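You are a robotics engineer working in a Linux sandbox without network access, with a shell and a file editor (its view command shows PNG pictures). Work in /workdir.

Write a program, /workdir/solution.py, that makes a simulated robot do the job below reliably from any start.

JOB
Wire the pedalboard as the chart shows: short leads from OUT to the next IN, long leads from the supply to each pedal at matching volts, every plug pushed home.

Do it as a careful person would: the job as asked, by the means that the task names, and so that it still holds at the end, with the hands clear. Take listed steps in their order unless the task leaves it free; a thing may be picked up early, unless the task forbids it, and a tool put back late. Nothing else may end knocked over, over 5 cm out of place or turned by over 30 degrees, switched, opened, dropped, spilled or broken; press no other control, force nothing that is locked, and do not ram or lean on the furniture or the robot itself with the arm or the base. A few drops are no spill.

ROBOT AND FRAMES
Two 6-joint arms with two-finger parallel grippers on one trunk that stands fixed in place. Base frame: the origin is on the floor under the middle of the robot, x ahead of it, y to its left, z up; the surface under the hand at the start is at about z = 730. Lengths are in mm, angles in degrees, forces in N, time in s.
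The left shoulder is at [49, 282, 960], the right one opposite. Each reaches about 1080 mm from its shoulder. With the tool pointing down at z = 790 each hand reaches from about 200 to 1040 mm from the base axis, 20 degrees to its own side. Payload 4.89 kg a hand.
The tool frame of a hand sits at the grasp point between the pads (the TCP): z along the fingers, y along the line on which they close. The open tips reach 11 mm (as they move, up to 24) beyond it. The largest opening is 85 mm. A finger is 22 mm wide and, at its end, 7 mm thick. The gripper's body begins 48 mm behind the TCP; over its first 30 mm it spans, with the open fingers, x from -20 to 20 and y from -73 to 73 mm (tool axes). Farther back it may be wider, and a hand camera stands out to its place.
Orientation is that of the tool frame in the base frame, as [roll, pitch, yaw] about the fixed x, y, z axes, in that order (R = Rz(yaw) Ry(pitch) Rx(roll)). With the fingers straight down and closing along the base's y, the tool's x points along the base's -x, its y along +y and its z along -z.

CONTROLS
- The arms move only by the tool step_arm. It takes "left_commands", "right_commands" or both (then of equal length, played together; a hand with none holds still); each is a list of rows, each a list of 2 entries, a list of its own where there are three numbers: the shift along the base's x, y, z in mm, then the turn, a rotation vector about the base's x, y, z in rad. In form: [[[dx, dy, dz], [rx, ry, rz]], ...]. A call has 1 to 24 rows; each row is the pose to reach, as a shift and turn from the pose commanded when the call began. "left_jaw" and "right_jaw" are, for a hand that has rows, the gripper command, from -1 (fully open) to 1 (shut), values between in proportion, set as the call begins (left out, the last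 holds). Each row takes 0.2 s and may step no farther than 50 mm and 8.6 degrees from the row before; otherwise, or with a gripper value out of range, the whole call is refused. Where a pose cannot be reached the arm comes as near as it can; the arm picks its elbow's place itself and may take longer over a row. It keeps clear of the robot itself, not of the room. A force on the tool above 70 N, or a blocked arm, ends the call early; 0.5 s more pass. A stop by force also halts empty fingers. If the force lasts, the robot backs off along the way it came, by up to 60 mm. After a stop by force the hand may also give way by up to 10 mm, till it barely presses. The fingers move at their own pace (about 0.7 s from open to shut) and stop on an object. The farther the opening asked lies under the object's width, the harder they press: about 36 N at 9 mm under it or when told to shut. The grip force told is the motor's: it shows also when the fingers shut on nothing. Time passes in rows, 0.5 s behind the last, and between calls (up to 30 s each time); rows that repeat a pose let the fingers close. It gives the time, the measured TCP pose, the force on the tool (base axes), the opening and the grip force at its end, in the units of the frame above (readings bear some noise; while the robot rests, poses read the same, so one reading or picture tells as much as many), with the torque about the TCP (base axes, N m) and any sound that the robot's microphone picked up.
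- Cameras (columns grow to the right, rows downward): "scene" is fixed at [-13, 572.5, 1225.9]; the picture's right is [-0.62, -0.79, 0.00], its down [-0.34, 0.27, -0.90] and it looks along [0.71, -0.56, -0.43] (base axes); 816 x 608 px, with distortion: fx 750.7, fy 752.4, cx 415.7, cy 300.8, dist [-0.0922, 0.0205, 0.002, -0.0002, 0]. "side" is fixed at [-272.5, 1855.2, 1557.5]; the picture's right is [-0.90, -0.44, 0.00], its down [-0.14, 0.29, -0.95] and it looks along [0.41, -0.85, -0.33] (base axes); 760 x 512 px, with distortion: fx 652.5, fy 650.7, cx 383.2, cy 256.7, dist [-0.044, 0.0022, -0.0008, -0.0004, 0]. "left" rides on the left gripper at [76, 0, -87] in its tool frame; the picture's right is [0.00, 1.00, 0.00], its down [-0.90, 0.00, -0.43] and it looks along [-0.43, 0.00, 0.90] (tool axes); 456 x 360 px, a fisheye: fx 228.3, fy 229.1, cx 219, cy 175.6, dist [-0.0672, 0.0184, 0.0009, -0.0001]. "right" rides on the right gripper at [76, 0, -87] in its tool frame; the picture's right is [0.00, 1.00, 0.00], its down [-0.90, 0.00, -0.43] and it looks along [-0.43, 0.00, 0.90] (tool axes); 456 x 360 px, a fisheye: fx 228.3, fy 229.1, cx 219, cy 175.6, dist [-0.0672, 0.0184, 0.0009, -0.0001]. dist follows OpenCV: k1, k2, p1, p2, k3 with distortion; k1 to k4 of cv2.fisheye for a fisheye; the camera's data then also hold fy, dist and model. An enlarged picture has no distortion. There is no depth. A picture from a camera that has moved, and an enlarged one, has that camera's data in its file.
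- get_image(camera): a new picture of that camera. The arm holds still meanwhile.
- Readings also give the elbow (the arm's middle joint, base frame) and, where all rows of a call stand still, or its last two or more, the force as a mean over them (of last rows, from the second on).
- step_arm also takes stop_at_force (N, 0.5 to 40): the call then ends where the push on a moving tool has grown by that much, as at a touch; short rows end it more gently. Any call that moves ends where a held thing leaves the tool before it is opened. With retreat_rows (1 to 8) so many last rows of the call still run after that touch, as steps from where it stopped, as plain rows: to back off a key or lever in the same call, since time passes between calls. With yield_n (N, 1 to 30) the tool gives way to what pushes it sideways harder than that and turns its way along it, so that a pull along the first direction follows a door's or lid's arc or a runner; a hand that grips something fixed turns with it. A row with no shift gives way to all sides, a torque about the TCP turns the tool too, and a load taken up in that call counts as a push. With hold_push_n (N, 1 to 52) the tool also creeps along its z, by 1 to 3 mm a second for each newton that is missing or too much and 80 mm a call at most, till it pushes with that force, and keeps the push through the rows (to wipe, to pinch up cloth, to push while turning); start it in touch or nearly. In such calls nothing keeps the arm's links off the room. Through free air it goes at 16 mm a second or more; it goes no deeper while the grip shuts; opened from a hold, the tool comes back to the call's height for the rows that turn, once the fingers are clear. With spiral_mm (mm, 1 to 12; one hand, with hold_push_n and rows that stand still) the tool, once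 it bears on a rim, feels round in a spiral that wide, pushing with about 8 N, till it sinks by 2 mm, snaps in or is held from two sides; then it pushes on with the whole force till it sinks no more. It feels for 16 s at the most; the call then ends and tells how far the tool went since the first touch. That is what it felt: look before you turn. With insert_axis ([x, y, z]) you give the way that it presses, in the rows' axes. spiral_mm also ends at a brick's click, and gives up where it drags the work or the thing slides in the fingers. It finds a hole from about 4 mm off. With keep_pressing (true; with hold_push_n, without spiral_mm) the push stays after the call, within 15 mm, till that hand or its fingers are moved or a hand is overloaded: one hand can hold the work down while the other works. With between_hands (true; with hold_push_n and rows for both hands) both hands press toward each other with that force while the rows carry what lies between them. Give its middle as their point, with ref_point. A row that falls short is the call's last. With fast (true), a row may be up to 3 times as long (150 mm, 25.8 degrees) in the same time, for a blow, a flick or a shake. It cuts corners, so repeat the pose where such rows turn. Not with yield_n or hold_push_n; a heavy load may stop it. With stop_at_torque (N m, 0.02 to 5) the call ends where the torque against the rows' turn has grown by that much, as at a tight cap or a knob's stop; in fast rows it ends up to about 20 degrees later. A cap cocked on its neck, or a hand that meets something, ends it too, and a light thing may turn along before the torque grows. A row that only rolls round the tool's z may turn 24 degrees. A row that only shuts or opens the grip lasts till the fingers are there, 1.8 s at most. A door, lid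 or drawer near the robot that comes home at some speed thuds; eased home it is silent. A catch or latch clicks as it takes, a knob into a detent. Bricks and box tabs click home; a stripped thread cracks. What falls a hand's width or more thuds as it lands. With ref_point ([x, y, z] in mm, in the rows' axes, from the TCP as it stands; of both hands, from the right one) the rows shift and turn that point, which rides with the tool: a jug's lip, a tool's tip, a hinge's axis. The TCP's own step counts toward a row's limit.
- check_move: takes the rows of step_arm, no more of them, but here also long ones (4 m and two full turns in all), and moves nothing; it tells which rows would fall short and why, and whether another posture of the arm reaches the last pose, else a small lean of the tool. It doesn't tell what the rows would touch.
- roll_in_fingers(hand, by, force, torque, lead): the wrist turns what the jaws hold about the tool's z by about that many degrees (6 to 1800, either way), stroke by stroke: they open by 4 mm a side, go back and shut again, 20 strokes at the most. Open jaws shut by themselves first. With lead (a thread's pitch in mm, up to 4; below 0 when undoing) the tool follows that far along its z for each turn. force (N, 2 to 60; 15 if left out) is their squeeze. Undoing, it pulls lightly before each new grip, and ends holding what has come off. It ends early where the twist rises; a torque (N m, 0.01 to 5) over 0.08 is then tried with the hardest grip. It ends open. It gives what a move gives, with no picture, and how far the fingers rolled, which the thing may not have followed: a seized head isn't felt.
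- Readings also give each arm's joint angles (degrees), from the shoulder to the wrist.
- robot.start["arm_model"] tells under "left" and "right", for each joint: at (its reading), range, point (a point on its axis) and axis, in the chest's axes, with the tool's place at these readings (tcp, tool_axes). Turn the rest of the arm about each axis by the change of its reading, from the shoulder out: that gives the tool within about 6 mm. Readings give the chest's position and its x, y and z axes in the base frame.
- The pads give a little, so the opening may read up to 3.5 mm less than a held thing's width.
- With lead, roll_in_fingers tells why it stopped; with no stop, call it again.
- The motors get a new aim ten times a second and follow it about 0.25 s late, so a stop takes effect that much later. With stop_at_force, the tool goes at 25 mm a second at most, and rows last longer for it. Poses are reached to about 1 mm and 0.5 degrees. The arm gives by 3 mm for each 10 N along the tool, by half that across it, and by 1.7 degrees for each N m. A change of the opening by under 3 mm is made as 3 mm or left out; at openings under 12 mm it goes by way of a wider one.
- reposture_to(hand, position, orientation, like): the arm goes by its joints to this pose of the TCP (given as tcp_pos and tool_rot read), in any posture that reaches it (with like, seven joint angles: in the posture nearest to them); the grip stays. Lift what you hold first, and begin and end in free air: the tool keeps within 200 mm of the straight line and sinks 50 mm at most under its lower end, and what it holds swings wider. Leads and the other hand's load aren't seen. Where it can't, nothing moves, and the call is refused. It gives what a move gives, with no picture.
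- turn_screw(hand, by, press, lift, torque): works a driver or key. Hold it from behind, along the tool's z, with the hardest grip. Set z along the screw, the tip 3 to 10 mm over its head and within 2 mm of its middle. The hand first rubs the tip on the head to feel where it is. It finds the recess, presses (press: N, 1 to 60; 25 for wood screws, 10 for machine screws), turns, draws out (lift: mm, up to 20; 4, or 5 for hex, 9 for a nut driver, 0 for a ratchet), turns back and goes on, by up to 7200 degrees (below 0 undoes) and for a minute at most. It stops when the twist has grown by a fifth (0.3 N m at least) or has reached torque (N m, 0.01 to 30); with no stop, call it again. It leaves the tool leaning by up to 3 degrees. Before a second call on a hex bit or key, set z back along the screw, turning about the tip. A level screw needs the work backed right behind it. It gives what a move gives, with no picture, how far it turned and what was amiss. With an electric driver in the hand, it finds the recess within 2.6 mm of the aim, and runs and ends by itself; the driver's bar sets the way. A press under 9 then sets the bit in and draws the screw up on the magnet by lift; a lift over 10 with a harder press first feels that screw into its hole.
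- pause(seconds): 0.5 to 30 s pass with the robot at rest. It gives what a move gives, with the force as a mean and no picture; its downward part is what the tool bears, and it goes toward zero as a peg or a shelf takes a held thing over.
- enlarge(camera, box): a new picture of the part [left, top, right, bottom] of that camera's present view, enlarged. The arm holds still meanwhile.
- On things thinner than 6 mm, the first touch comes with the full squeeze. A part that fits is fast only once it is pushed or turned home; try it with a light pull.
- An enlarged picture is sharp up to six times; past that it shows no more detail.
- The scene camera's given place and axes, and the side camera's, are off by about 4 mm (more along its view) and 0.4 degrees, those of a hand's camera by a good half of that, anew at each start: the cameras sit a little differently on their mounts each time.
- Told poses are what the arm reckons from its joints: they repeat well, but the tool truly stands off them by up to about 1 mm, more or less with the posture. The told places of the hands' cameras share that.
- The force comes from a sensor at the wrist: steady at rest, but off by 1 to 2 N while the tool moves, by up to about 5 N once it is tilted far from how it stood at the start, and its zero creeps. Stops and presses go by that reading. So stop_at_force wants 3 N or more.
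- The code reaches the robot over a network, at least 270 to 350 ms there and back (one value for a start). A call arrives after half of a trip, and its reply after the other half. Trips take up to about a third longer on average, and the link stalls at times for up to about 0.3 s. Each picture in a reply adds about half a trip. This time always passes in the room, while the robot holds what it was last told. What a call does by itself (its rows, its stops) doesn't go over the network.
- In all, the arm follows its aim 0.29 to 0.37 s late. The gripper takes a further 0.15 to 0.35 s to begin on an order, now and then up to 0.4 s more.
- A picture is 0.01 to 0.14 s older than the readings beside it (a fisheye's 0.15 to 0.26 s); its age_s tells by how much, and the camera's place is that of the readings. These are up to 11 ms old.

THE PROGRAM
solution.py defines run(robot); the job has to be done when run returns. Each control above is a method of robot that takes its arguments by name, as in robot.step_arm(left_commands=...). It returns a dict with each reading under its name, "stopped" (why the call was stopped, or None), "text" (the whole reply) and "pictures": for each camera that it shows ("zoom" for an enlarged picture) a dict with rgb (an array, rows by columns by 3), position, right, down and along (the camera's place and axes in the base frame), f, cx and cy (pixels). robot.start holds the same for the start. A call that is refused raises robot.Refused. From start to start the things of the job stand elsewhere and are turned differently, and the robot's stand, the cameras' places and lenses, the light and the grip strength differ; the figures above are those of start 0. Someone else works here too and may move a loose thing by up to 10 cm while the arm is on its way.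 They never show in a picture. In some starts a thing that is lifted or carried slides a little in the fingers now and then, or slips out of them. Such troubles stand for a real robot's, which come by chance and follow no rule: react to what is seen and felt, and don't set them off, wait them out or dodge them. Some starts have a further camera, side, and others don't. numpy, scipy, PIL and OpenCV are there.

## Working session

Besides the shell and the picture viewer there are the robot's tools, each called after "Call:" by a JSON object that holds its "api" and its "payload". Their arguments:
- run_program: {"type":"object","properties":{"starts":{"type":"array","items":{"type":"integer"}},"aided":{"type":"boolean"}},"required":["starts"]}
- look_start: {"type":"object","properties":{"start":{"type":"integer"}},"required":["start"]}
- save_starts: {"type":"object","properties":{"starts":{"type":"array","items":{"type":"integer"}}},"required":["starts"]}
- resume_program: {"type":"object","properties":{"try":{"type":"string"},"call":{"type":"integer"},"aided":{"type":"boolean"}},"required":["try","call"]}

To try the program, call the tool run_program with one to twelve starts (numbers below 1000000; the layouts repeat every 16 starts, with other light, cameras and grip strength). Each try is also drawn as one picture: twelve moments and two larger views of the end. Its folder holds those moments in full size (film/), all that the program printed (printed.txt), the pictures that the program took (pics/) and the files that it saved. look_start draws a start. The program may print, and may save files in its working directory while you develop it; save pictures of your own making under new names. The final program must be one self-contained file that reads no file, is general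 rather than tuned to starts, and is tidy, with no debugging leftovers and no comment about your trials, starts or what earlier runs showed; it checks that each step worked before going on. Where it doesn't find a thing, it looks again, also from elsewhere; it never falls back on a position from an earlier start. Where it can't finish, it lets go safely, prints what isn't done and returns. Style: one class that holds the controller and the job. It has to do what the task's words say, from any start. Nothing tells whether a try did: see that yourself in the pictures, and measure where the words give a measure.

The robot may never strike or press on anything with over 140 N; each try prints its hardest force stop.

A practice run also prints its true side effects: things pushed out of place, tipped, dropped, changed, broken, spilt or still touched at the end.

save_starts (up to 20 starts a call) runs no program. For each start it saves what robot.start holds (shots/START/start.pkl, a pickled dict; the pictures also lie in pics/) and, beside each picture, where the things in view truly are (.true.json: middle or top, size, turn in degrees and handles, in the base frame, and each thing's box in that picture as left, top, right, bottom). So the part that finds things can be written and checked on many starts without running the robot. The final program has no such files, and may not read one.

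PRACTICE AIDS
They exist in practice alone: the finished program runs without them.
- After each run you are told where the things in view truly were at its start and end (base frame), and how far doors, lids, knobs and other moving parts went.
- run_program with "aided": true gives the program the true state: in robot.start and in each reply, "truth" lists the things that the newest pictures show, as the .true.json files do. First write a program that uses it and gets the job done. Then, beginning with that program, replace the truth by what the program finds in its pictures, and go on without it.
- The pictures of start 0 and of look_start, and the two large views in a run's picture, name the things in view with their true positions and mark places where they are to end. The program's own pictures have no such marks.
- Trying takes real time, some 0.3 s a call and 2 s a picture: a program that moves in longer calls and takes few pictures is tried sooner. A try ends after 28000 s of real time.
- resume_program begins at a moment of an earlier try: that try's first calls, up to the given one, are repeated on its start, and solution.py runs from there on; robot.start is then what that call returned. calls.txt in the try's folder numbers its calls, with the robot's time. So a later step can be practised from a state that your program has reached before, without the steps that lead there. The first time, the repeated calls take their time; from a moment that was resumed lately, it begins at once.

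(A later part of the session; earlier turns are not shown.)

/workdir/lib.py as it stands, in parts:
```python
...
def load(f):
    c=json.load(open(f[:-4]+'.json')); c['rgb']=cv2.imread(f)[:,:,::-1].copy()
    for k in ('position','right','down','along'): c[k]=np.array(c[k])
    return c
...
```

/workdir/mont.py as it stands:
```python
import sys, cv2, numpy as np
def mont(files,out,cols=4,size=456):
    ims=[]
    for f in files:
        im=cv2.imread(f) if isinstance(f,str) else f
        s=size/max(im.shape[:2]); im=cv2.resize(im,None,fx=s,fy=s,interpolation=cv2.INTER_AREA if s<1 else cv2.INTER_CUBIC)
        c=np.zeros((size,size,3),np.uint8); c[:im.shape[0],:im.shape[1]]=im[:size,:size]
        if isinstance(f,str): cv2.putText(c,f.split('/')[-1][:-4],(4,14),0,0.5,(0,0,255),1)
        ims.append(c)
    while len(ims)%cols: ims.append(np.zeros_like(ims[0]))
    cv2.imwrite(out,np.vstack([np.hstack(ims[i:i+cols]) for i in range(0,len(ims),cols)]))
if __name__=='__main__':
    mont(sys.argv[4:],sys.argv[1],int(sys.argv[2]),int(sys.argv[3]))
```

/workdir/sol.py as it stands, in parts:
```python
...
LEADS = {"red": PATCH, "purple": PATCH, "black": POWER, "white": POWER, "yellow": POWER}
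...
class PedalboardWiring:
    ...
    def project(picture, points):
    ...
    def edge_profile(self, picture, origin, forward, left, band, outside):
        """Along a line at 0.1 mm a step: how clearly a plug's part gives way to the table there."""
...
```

```bash
cd /workdir && grep -E "heard" runs/011_start16/log.txt | cut -c1-150 | sed 's/STOP.*//' ; grep -E '^      #(129[5-9]|130[0-3]|131[89]|132[0-6]) ' runs/011_start16/log.txt | cut -c1-170; sed -n '1610,1665p' runs/011_start16/log.txt | grep -E 'measure_hold|grasp \(|TRY' | cut -c1-170
```

```text
      #790 push_home l [708.2, 61.2, 790.2] [179.3, -0.7, -179.7] F [-27.0, 3.6, 4.8] gap 13.9 {'hold_push_n': 27.0}  {'heard': 'snap'}
      #1190 push_home l [708.4, -125.6, 791.5] [179.7, -2.9, -179.9] F [-28.7, 9.2, 0.1] gap 12.0 {'hold_push_n': 27.0}  {'heard': 'snap'}
      #1212 insert l [710.2, -161.8, 792.4] [179.3, -5.3, -179.7] F [-3.0, -0.3, 0.6] gap 12.0 {'hold_push_n': 27.0, 'spiral_mm': 5} 
      #1234 push_home l [709.1, -197.5, 791.8] [179.4, -3.0, -179.9] F [-27.3, 5.5, -0.2] gap 12.0 {'hold_push_n': 27.0}  {'heard': 'snap'}
      #1300 push_home l [709.3, -27.2, 791.5] [179.9, -2.3, 179.7] F [-27.1, 2.4, 1.9] gap 12.0 {'hold_push_n': 27.0}  {'heard': 'snap'}
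      #1348 insert l [710.9, 211.8, 792.7] [178.3, -7.3, 180.0] F [-3.2, -0.8, -1.1] gap 12.0 {'hold_push_n': 27.0, 'spiral_mm': 5} 
      #1295 present l [594.6, -27.8, 818.2] [180.0, 0.2, -130.1] F [0.2, -0.3, -1.9] gap 12.0 {'stop_at_force': 7}  
      #1297 insert l [689.4, -26.8, 792.6] [-179.9, -1.1, -179.8] F [0.4, -0.5, -1.7] gap 12.0 {'stop_at_force': 7}  
      #1298 insert l [690.0, -27.7, 793.7] [-179.9, -1.1, -179.8] F [0.2, -0.8, -1.5] gap 12.0   
      #1299 insert l [701.0, -27.3, 791.3] [-179.9, -1.4, 179.7] F [-2.8, -0.5, -3.9] gap 12.0 {'stop_at_force': 5}  
      #1300 push_home l [709.3, -27.2, 791.5] [179.9, -2.3, 179.7] F [-27.1, 2.4, 1.9] gap 12.0 {'hold_push_n': 27.0}  {'heard': 'snap'}
      #1301 push_home l [709.3, -27.2, 791.5] [179.9, -2.4, 179.7] F [-27.0, 2.2, 1.8] gap 12.0 {'hold_push_n': 27.0}  
      #1302 try_plug l [709.3, -27.1, 791.1] [179.9, -2.3, 179.8] F [-0.1, -0.4, -1.3] gap 17.6   
      #1303 try_plug l [718.1, -27.7, 849.8] [-179.8, -0.9, 179.8] F [0.7, -0.6, -1.8] gap 17.6   
      #1319 insert l [695.1, 92.8, 792.1] [179.8, -4.0, -179.8] F [0.6, -0.5, -1.6] gap 12.0 {'stop_at_force': 7}  
      #1320 insert l [695.1, 92.7, 792.1] [179.8, -4.0, -179.9] F [0.5, -0.5, -1.6] gap 12.0   
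      #1321 insert l [699.3, 92.6, 792.3] [-179.8, -3.8, -179.9] F [-0.6, -0.5, -1.8] gap 12.0 {'stop_at_force': 5} STOP stopped in row 5 (left hand): the force on the to
      #1322 insert l [709.0, 92.7, 799.7] [179.7, -13.3, 179.8] F [-0.7, 0.3, -2.1] gap 12.0 {'hold_push_n': 27.0, 'spiral_mm': 5} STOP stopped in row 5 (left hand): it s
      #1323 push_home l [709.8, 92.6, 800.2] [179.5, -14.9, 179.8] F [-27.7, 2.7, 6.3] gap 12.0 {'hold_push_n': 27.0}  
      #1324 push_home l [709.8, 92.6, 800.2] [179.5, -15.0, 179.8] F [-27.4, 2.7, 6.5] gap 12.0 {'hold_push_n': 27.0}  
      #1325 try_plug l [709.7, 92.6, 800.2] [179.5, -14.8, 179.9] F [0.5, -0.3, -2.2] gap 17.6   
      #1326 try_plug l [719.2, 92.5, 847.4] [-179.8, -13.6, 179.7] F [0.9, -0.5, -2.1] gap 18.0   
  grasp (left,{colour=yellow heading=24.00 score=1.03 place=[514.0,48.6]}) -> -19.40 #1293 
    measure_hold (left,kind,-19.40) -> {front=18.20 rise=-21.40 pitch=-1.00 clarity=0.44} #1296 TRUE front 15.0 rise -20.3 pitch 0.2
TRY (black,(CHORUS,9 V),1) call 1303 t 2603.4
  grasp (left,{colour=black heading=88.00 score=0.98 place=[666.0,266.6]}) -> -22.80 #1315 
    measure_hold (left,kind,-22.80) -> {front=14.00 rise=-20.30 pitch=-4.00 clarity=0.56} #1318 TRUE front 16.0 rise -23.0 pitch -7.1
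TRY (white,(DRIVE,12 V),1) call 1326 t 2664.4
```

```bash
cd /workdir && cat > solution.py <<'EOF'
import numpy as np
def run(robot):
    def show(tag,o):
        t=[x['centre'] for x in o.get('truth',[]) if x['name']=='red patch plug']
        print(tag,o['left_tcp_pos'],o['left_tool_rot'],o['left_force'],o['left_finger_gap'],o['left_gripper_force'],o.get('heard'),t)
    show('s',robot.start)
    for f in (24,27,30,33,36,40,44,50):
        o=robot.step_arm(left_commands=[[[0,0,0],[0,0,0]]]*10,hold_push_n=f,insert_axis=[1,0,0])
        show(f,o)
        p=robot.get_image(camera='left')
        print('   ',[x['centre'] for x in p.get('truth',[]) if x['name']=='red patch plug'])
EOF
```

```text
(no output)
```

Call:
{"api": "resume_program", "payload": {"try": "011_start16", "call": 66, "aided": true}}

```text
start 16: the program ran to its end; ended at 114 s after 16 calls; force stops 0; side effects: fx red lead a is still touched; picture: runs/012_start16/film.png
truly, at the start (base frame, mm): red patch lead middle [682.0, 245.0, 736.0]; red patch plug middle [716.0, 358.0, 737.0], turned 162.0 degrees; red patch plug middle [638.0, 135.0, 737.0], turned -20.0 degrees; purple patch lead middle [713.0, -199.0, 733.0]; purple patch plug middle [705.0, -81.0, 737.0], turned 99.0 degrees; purple patch plug middle [725.0, -316.0, 737.0], turned 104.0 degrees; black power lead middle [677.0, 59.0, 732.0]; black power plug middle [666.0, 305.0, 736.0], turned -85.0 degrees; black power plug middle [689.0, -186.0, 736.0], turned -78.0 degrees; white power lead middle [618.0, 39.0, 732.0]; white power plug middle [633.0, 285.0, 736.0], turned 85.0 degrees; white power plug middle [603.0, -206.0, 736.0], turned 78.0 degrees; yellow power lead middle [537.0, 121.0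, 732.0]; yellow power plug middle [596.0, 360.0, 736.0], turned 76.0 degrees; yellow power plug middle [479.0, -117.0, 736.0], turned 94.0 degrees
truly, at the end (base frame, mm): red patch lead middle [637.0, 125.0, 758.0]; red patch plug middle [720.0, 181.0, 771.0], turned 90.0 degrees; red patch plug middle [630.0, 15.0, 737.0], turned 12.0 degrees; purple patch lead middle [713.0, -199.0, 733.0]; purple patch plug middle [705.0, -81.0, 737.0], turned 99.0 degrees; purple patch plug middle [725.0, -316.0, 737.0], turned 104.0 degrees; black power lead middle [677.0, 59.0, 732.0]; black power plug middle [666.0, 305.0, 736.0], turned -85.0 degrees; black power plug middle [689.0, -186.0, 736.0], turned -78.0 degrees; white power lead middle [617.0, 40.0, 732.0]; white power plug middle [633.0, 285.0, 736.0], turned 129.0 degrees; white power plug middle [603.0, -206.0, 736.0], turned -56.0 degrees; yellow power lead middle [537.0, 121.0, 732.0]; yellow power plug middle [596.0, 360.0, 736.0], turned 76.0 degrees; yellow power plug middle [479.0, -117.0, 736.0], turned 94.0 degrees; wiring chart middle [953.0, 14.0, 863.0], turned -89.0 degrees
s [681.8, 182.3, 791.7] [179.9, -2.0, 179.6] [-0.5, -0.9, 0.1] 13.9 41.9 None [[693.0, 182.0, 772.0], [630.0, 16.0, 739.0]]
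24 [695.5, 181.9, 791.8] [179.9, -2.6, 179.6] [-25.5, -0.1, 6.1] 13.9 41.7 None [[706.0, 181.0, 772.0], [630.0, 16.0, 739.0]]
    [[706.0, 181.0, 772.0], [630.0, 16.0, 739.0]]
27 [695.7, 181.9, 791.7] [179.9, -2.7, 179.6] [-27.9, -1.6, 6.1] 13.9 41.7 None [[706.0, 181.0, 772.0], [630.0, 16.0, 739.0]]
    [[706.0, 181.0, 772.0], [630.0, 16.0, 739.0]]
30 [696.5, 181.7, 791.5] [179.8, -2.8, 179.7] [-29.1, 0.7, 6.1] 13.9 41.8 None [[707.0, 181.0, 772.0], [630.0, 16.0, 739.0]]
    [[707.0, 181.0, 772.0], [630.0, 16.0, 739.0]]
33 [709.5, 182.0, 790.6] [179.9, -2.7, 179.7] [-17.2, -1.5, 2.0] 13.9 42.2 snap [[720.0, 181.0, 771.0], [630.0, 15.0, 737.0]]
    [[720.0, 181.0, 771.0], [630.0, 15.0, 737.0]]
36 [709.9, 181.9, 790.7] [179.8, -3.4, 179.7] [-35.4, -0.2, 5.9] 13.9 41.8 None [[720.0, 181.0, 771.0], [630.0, 15.0, 737.0]]
    [[720.0, 181.0, 771.0], [630.0, 15.0, 737.0]]
40 [710.1, 181.8, 790.5] [179.8, -3.6, 179.8] [-39.6, 1.0, 6.5] 13.9 41.9 None [[720.0, 181.0, 771.0], [630.0, 15.0, 737.0]]
    [[720.0, 181.0, 771.0], [630.0, 15.0, 737.0]]
44 [710.4, 181.9, 790.3] [179.9, -4.0, 179.7] [-43.8, -1.7, 5.0] 13.9 41.6 None [[720.0, 181.0, 771.0], [630.0, 15.0, 737.0]]
    [[720.0, 181.0, 771.0], [630.0, 15.0, 737.0]]
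50 [711.0, 181.5, 790.2] [179.7, -4.6, 179.8] [-49.0, 1.5, 6.7] 13.9 42.4 None [[720.0, 181.0, 771.0], [630.0, 15.0, 737.0]]
    [[720.0, 181.0, 771.0], [630.0, 15.0, 737.0]]
```

```bash
cd /workdir && cat off.py && cat > t13.py <<'EOF'
import pickle,sys,cv2,numpy as np
from sol import *
from mont import mont
L=pickle.load(open('runs/011_start16/log.pkl','rb'))
P=[p for p in L['pics'] if p['tag']=='measure_hold']
print(len(P),[p['n'] for p in P][-20:])
out=[]
for n in (59,781,1296,1318):
    p=[p for p in P if p['n']==n][0]
    im=cv2.imdecode(p['pic']['rgb'],1)
    print(im.shape,p['pic']['f'])
    out.append(im[:,im.shape[1]//2-130:im.shape[1]//2+130,::-1])
h=min(o.shape[0] for o in out)
cv2.imwrite('v/hold.png',cv2.resize(np.hstack([o[:h] for o in out]),None,fx=1.3,fy=1.3,interpolation=cv2.INTER_CUBIC))
EOF
python3 t13.py
```

```text
import pickle,glob,importlib,numpy as np
from sol import *
from lib import save
from mont import mont
from t7 import plugs as tplugs
np.set_printoptions(precision=2,suppress=True,linewidth=170)
class Fake: pass
def make(L):
    r=Fake(); r.start=dict(L[0]['last'],pictures={'left':L[0]['pic'],'right':L[1]['pic']}); return PedalboardWiring(r)
def cam(w,l):
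    w.reply=l['last']; p,R=w.pose(l['cam']); m,v=w.mount[l['cam']]
    return {**l['pic'],'position':p+R@m,'view':v@R.T}
def calib(w,L):
    for h in SIDE:
        V=[]
        for l in L:
            if l['cam']==h and l['tag'] in('open','narrow'):
                f=FINGER+[0,l['last'][h+'_finger_gap']/2,11 if l['tag']=='open' else 24.2]; b=np.r_[f,f*[1,-1,1]]
                aim=0 if l['tag']=='narrow' else (1 if l['pic']['cx']<200 else -1)
                V.append((l['pic'],b[b[:,1]*aim>=0]))
        assert w.fit_mount(h,V)
167 [1113, 1115, 1117, 1143, 1145, 1147, 1156, 1158, 1160, 1186, 1208, 1230, 1252, 1254, 1256, 1296, 1318, 1340, 1342, 1344]
(456, 456, 3) 688.2
(456, 456, 3) 688.2
(456, 456, 3) 688.2
(456, 456, 3) 693.2
```

View /workdir/v/hold.png

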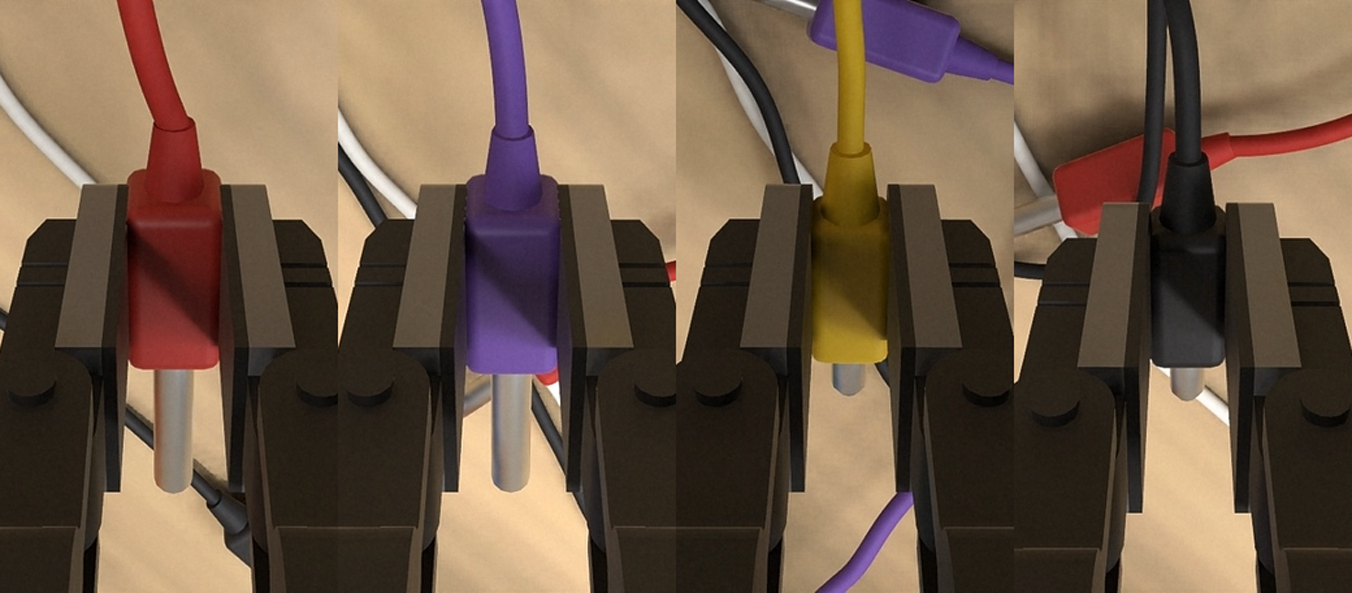

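```bash
cd /workdir && cat > hl.py <<'EOF'
import pickle,sys,cv2,numpy as np
from sol import *
np.set_printoptions(precision=2,suppress=True,linewidth=170)
W=PedalboardWiring
def tplugs(truth,col):
    out=[]
    lead=[l for l in truth or [] if l['name'].startswith(col) and l['name'].endswith('lead')]
    for t in truth or []:
        if t['name'].endswith('plug') and t['name'].startswith(col) and lead:
            c=np.array(t['centre']); ends=np.array(lead[0]['corners']); d=c-ends[np.argmin(np.linalg.norm(ends-c,axis=1))]; d/=np.linalg.norm(d)
            out.append((c,d,col))
    return out
def load(run,tag=None):
    L=pickle.load(open(f'runs/{run}/log.pkl','rb'))
    P=[p for p in L['pics'] if tag is None or p['tag']==tag]
    for p in P: p['pic']['rgb']=cv2.imdecode(p['pic']['rgb'],1)
    return L,P
def held(p):
    pl,R=p['pose']; T=[x for c in LEADS for x in tplugs(p['truth'],c)]
    c,d,col=min(T,key=lambda x:np.linalg.norm(x[0]-pl)); kd=LEADS[col]
    fr=(c+d*((kd.body+10+kd.pin)/2-kd.pin)-pl)@R
    return col,-fr[0],-fr[2],np.degrees(np.arcsin((d@R)[2])),fr[1]
EOF
cat > t13.py <<'EOF'
from hl import *
L,P=load('011_start16','measure_hold')
out=[]
for n in (59,1296):
    p=[p for p in P if p['n']==n][0]; col,f,r,pi,y=held(p); kd=LEADS[col]; print(col,f,r,pi,y,L['mount']['left'][0])
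    pl,R=p['pose']; F,Lf,U=-R[:,0],R[:,1],-R[:,2]
    c,s=np.cos(np.radians(pi)),np.sin(np.radians(pi))
    def pt(a,b,h): return pl+F*(f+a*c+h*s)+U*(r-a*s+h*c)+Lf*b
    S=2.2; im=cv2.resize(p['pic']['rgb'][...,::-1],None,fx=S,fy=S,interpolation=cv2.INTER_CUBIC)
    def line(ps,colr):
        uv=(W.project(p['pic'],np.array(ps))+0.5)*S-0.5; cv2.polylines(im,[np.round(uv*8).astype(np.int32)],False,colr,1,cv2.LINE_AA,3)
    w=kd.width/2
    line([pt(0,w,w),pt(0,-w,w),pt(-kd.body,-w,w),pt(-kd.body,w,w),pt(0,w,w)],(0,255,0))
    line([pt(-kd.body,w,w),pt(-kd.body,w,-w),pt(-kd.body,-w,-w),pt(-kd.body,-w,w)],(0,255,0))
    t=np.linspace(0,6.3,30)
    line([pt(-kd.body-10,kd.sleeve_radius*np.cos(a),kd.sleeve_radius*np.sin(a)) for a in t],(255,255,0))
    line([pt(kd.pin,kd.pin_radius*np.cos(a),kd.pin_radius*np.sin(a)) for a in t],(255,255,0))
    g=kd.width/2
    for sg in (1,-1): line([pl+R@np.array([x,sg*g,z]) for x,z in ((11,-13),(11,24.2),(-11,24.2),(-11,-13))],(0,255,255))
    out.append(im[130:900,300:700])
cv2.imwrite('v/hold.png',np.hstack(out))
EOF
python3 t13.py
```

```text
red 15.169085921448469 -18.90433392794679 -1.6546603858768207 -0.005026495901345735 [ 76.7   -0.25 -88.34]
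yellow 14.97110003226436 -20.252382275958514 0.19996916363837516 0.9433710740552333 [ 76.7   -0.25 -88.34]
```

View /workdir/v/hold.png

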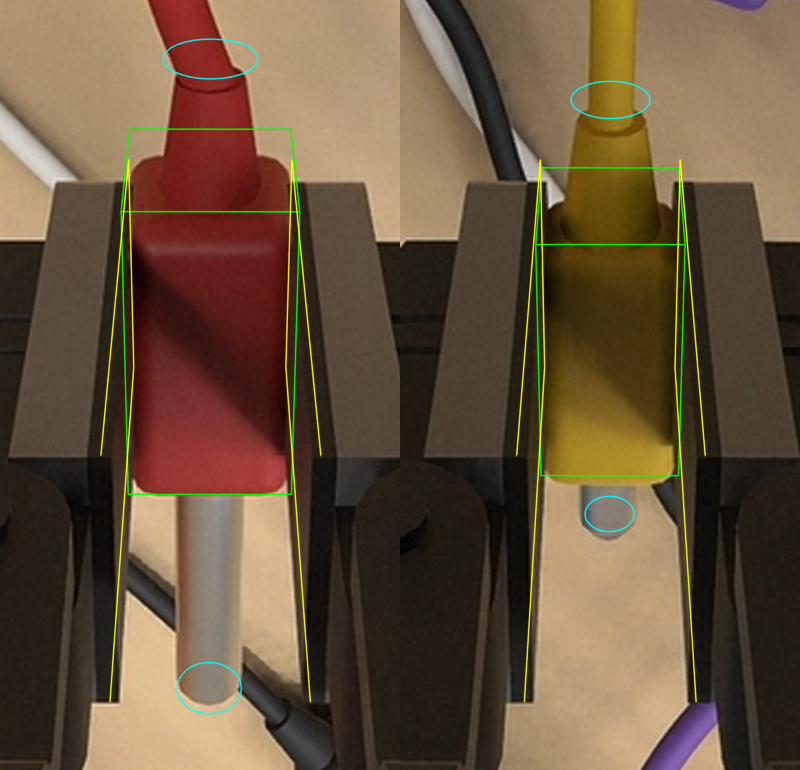

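```bash
cd /workdir && cat > t14.py <<'EOF'
from hl import *
import sys
P=[]
for r in sys.argv[1:]: P+=load(r,'measure_hold')[1]
w=W.__new__(W)
res={}
for p in P:
    col,f,r,pi,y=held(p); kd=LEADS[col]
    if abs(y)>2.5: continue
    pl,R=p['pose']; F,Lf,U=-R[:,0],R[:,1],-R[:,2]
    eye=(p['pic']['position']-pl)@np.array([F,U]).T
    c,s=np.cos(np.radians(pi)),np.sin(np.radians(pi)); h=kd.width/2
    E=dict(sleeve=(-kd.body-10,-1.2,(kd.cable_radius+0.05,2.65),-1),
           rear=(-kd.body,-h,(4.3,h-1.0),-1),
           front=(0,h,(kd.pin_radius+0.6,h-1.6),1),
           tip=(kd.pin,0,(0,0.8),1))
    row=[]
    for k,(a,b,band,o) in E.items():
        x,z=f+a*c+b*s,r-a*s+b*c
        at=eye[0]+(x-eye[0])*(r-eye[1])/(z-eye[1])
        pr=w.edge_profile(p['pic'],pl-45*F+r*U,F,Lf,band,o); i=int((at+45)*10)
        j=pr[max(0,i-45):i+45].argmax()+max(0,i-45)
        row+=[(j-i)/10*(z-eye[1])/(r-eye[1]),pr[j]]
    res.setdefault(col,[]).append(row+[pi])
for col,R in res.items():
    R=np.array(R); print(col,len(R)); print('  med',np.median(R,0)); print('  mad',1.48*np.median(abs(R-np.median(R,0)),0)); print('  p10',np.percentile(R,10,axis=0))
EOF
python3 t14.py 011_start16
```

```text
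red 93
  med [-4.59  0.    2.36  0.88 -0.47  0.95  2.95  0.59 -1.42]
  mad [0.06 0.   0.64 0.04 0.55 0.03 0.97 0.09 2.1 ]
  p10 [-4.66  0.    1.75  0.79 -1.21  0.91  1.77  0.45 -4.81]
purple 63
  med [ 0.82  0.76  1.99  0.56 -0.84  0.91  2.66  0.42  0.1 ]
  mad [0.46 0.07 0.59 0.12 0.55 0.06 0.98 0.17 2.09]
  p10 [ 0.2   0.67  1.46  0.42 -1.5   0.72  1.49  0.31 -1.61]
black 2
  med [ 0.81  0.77  3.91  0.62 -0.05  0.99  1.2   0.64 -3.56]
  mad [1.2  0.05 1.25 0.56 0.49 0.   0.89 0.03 5.27]
  p10 [ 0.16  0.74  3.23  0.32 -0.31  0.99  0.71  0.62 -6.41]
white 4
  med [1.01 0.49 3.06 0.9  0.   0.28 2.15 0.62 0.21]
  mad [0.08 0.07 0.   0.03 0.07 0.06 0.3  0.03 0.23]
  p10 [ 0.93  0.42  3.06  0.67 -0.07  0.24  1.93  0.59 -0.01]
yellow 5
  med [-3.44  0.56  4.01  0.91  0.38  0.67  1.2   0.57 -0.09]
  mad [0.73 0.15 0.77 0.13 0.56 0.17 2.52 0.21 0.44]
  p10 [-3.74  0.21  2.87  0.23 -0.51  0.56 -4.18  0.31 -0.38]
```

```bash
cd /workdir && cat > solution.py <<'EOF'
import numpy as np
def run(robot):
    def show(tag,o):
        print(tag,o['left_tcp_pos'],o['left_tool_rot'],o['left_force'],o['left_finger_gap'],o.get('heard'),o['stopped'])
    Z=[[0,0,0],[0,0,0]]
    o=robot.step_arm(left_commands=[Z]*14,hold_push_n=40,insert_axis=[1,0,0]); show('push',o); print([k for k in o if 'left' not in k and 'right' not in k]); print(o['text'][:120])
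    o=robot.step_arm(left_commands=[Z]*6,hold_push_n=40,insert_axis=[1,0,0]); show('push',o)
    o=robot.pause(seconds=1); show('pause',o)
    o=robot.step_arm(left_commands=[Z]*3); show('still',o)
    o=robot.step_arm(left_commands=[[[0,0,0.1],[0,0,0]]]*4); show('tiny',o)
    o=robot.step_arm(left_commands=[[[0,0,0.6],[0,0,0]]]*4); show('tiny',o)
    o=robot.step_arm(left_commands=[Z]*8,hold_push_n=40,insert_axis=[1,0,0]); show('push',o)
    o=robot.step_arm(left_commands=[Z]*10,hold_push_n=2,insert_axis=[1,0,0]); show('ease',o)
    o=robot.step_arm(left_commands=[Z]*5,left_jaw=1-2*19/85); show('open',o)
    o=robot.step_arm(left_commands=[[[0,0,30],[0,0,0]],[[0,0,60],[0,0,0]],[[0,0,60],[0,0,0]]]); show('lift',o)
EOF
```

```text
(no output)
```

Call:
{"api": "resume_program", "payload": {"try": "011_start16", "call": 66, "aided": false}}

```text
start 16: the program ran to its end; ended at 110 s after 10 calls; force stops 0; side effects: none; picture: runs/013_start16/film.png
truly, at the start (base frame, mm): red patch lead middle [682.0, 245.0, 736.0]; red patch plug middle [716.0, 358.0, 737.0], turned 162.0 degrees; red patch plug middle [638.0, 135.0, 737.0], turned -20.0 degrees; purple patch lead middle [713.0, -199.0, 733.0]; purple patch plug middle [705.0, -81.0, 737.0], turned 99.0 degrees; purple patch plug middle [725.0, -316.0, 737.0], turned 104.0 degrees; black power lead middle [677.0, 59.0, 732.0]; black power plug middle [666.0, 305.0, 736.0], turned -85.0 degrees; black power plug middle [689.0, -186.0, 736.0], turned -78.0 degrees; white power lead middle [618.0, 39.0, 732.0]; white power plug middle [633.0, 285.0, 736.0], turned 85.0 degrees; white power plug middle [603.0, -206.0, 736.0], turned 78.0 degrees; yellow power lead middle [537.0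, 121.0, 732.0]; yellow power plug middle [596.0, 360.0, 736.0], turned 76.0 degrees; yellow power plug middle [479.0, -117.0, 736.0], turned 94.0 degrees
truly, at the end (base frame, mm): red patch lead middle [637.0, 125.0, 757.0]; red patch plug middle [720.0, 181.0, 771.0], turned 90.0 degrees; red patch plug middle [630.0, 15.0, 737.0], turned 12.0 degrees; purple patch lead middle [713.0, -199.0, 733.0]; purple patch plug middle [705.0, -81.0, 737.0], turned 99.0 degrees; purple patch plug middle [725.0, -316.0, 737.0], turned 104.0 degrees; black power lead middle [677.0, 59.0, 732.0]; black power plug middle [666.0, 305.0, 736.0], turned -85.0 degrees; black power plug middle [689.0, -186.0, 736.0], turned -78.0 degrees; white power lead middle [617.0, 40.0, 732.0]; white power plug middle [633.0, 285.0, 736.0], turned 122.0 degrees; white power plug middle [603.0, -206.0, 736.0], turned -37.0 degrees; yellow power lead middle [537.0, 121.0, 732.0]; yellow power plug middle [596.0, 360.0, 736.0], turned 76.0 degrees; yellow power plug middle [479.0, -117.0, 736.0], turned 94.0 degrees; wiring chart middle [953.0, 14.0, 863.0], turned -89.0 degrees
push [709.9, 181.8, 790.6] [179.8, -3.6, 179.7] [-39.8, 0.7, 6.6] 13.9 snap None
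['stopped', 'text', 'time_s', 'chest position', 'chest axes', 'heard', 'pictures']
time_s: 90.7
left_tcp_pos: [709.9, 181.8, 790.6]
left_tool_rot: [179.8, -3.6, 179.7]
left_force: [-39.8, 0.7, 6.6]
left_
push [710.0, 181.7, 790.5] [179.8, -3.7, 179.8] [-39.3, 1.0, 4.4] 13.9 None None
pause [710.1, 181.7, 790.5] [179.8, -3.7, 179.8] [-39.2, 0.9, 4.1] 13.9 None None
still [710.1, 181.7, 790.5] [179.8, -3.7, 179.8] [-39.1, 1.1, 4.3] 13.9 None None
tiny [710.1, 181.7, 790.5] [179.8, -3.7, 179.8] [-39.2, 1.0, 4.3] 13.9 None None
tiny [710.1, 181.7, 790.4] [179.8, -3.7, 179.8] [-39.2, 1.0, 4.0] 13.9 None None
push [710.1, 181.7, 790.4] [179.8, -3.8, 179.8] [-39.5, 1.0, 4.3] 13.9 None None
ease [709.7, 182.1, 789.9] [-179.9, -2.7, 179.6] [-3.2, -4.4, -5.1] 13.9 None None
open [709.8, 182.0, 789.9] [-179.9, -2.8, 179.6] [-0.1, -0.3, -0.1] 18.8 None None
lift [710.2, 182.7, 853.2] [-179.9, -2.0, 179.6] [-0.1, 0.0, -0.2] 18.8 None None
```

```bash
cd /workdir && grep -E 'sleeve_short|^END' runs/011_start16/log.txt | cut -c1-200; cat > t15.py <<'EOF'
from hl import *
L,P=load('011_start16','sleeve_shortfall')
out=[cv2.resize(p['pic']['rgb'][...,::-1],(330,330),interpolation=cv2.INTER_AREA) for p in P]
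out+= [out[0]*0]*(8-len(out))
cv2.imwrite('v/seat.png',np.vstack([np.hstack(out[:4]),np.hstack(out[4:])]))
EOF
python3 t15.py
```

```text
      #1352 sleeve_shortfall l [746.7, 62.6, 847.6] [179.9, 0.0, 179.6] F [0.0, -0.5, -2.0] gap 84.8   
      #1352 sleeve_shortfall r [379.3, -379.9, 1000.4] [-179.9, 0.2, -179.7] F [-0.7, -0.2, 0.6] gap 85.2   
sleeve_shortfall ((CHORUS,OUT)) -> None #1353 
      #1354 sleeve_shortfall l [751.6, -125.9, 847.8] [-179.9, 0.2, -179.8] F [-0.1, -0.2, -1.7] gap 84.8   
      #1354 sleeve_shortfall r [380.9, -380.3, 1000.0] [179.7, -0.1, 179.8] F [-1.2, 0.5, 0.5] gap 85.2   
sleeve_shortfall ((POWER,9 V)) -> None #1355 
      #1356 sleeve_shortfall l [751.8, -161.7, 847.4] [179.7, -0.1, 179.7] F [0.1, -0.3, -1.9] gap 84.8   
      #1356 sleeve_shortfall r [379.6, -380.2, 1000.2] [-179.6, -0.2, 179.8] F [-1.6, 0.7, -0.2] gap 85.2   
sleeve_shortfall ((POWER,12 V)) -> None #1357 
      #1358 sleeve_shortfall l [750.5, -184.2, 848.6] [-179.6, 0.1, -179.8] F [0.2, -0.3, -1.9] gap 84.8   
      #1358 sleeve_shortfall r [380.5, -379.4, 1000.0] [179.7, -0.1, 179.8] F [-1.0, 0.4, 0.6] gap 85.2   
sleeve_shortfall ((POWER,18 V)) -> 1.20 #1359 
      #1360 sleeve_shortfall l [750.9, -27.2, 848.1] [-179.7, 0.0, -179.8] F [0.2, -0.9, -2.0] gap 84.8   
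      #1360 sleeve_shortfall r [379.9, -379.8, 999.8] [-179.9, 0.2, -179.7] F [-1.7, 0.3, 0.3] gap 85.2   
sleeve_shortfall ((DELAY,18 V)) -> -0.20 #1361 
      #1362 sleeve_shortfall l [751.6, 92.7, 847.9] [179.9, -0.3, 179.7] F [0.1, -0.5, -1.9] gap 84.8   
      #1362 sleeve_shortfall r [380.3, -380.3, 999.9] [180.0, 0.2, 179.8] F [-0.7, -0.1, 0.8] gap 85.2   
sleeve_shortfall ((CHORUS,9 V)) -> -4.60 #1363 
      #1364 sleeve_shortfall l [750.4, 212.4, 848.2] [179.9, 0.5, 180.0] F [0.0, -0.5, -1.8] gap 84.8   
      #1364 sleeve_shortfall r [379.2, -381.2, 1000.0] [-179.7, -0.2, -179.7] F [-0.5, -0.2, 0.6] gap 85.2   
sleeve_shortfall ((DRIVE,12 V)) -> 0.40 #1365 
END real 1987 sim 2740 board [725.0,92.6] {('CHORUS', 'OUT'): 'purple', ('POWER', '9 V'): 'black', ('POWER', '12 V'): 'white', ('POWER', '18 V'): 'yellow', ('DELAY', '18 V'): 'yellow', ('CHORUS', '9 V
```

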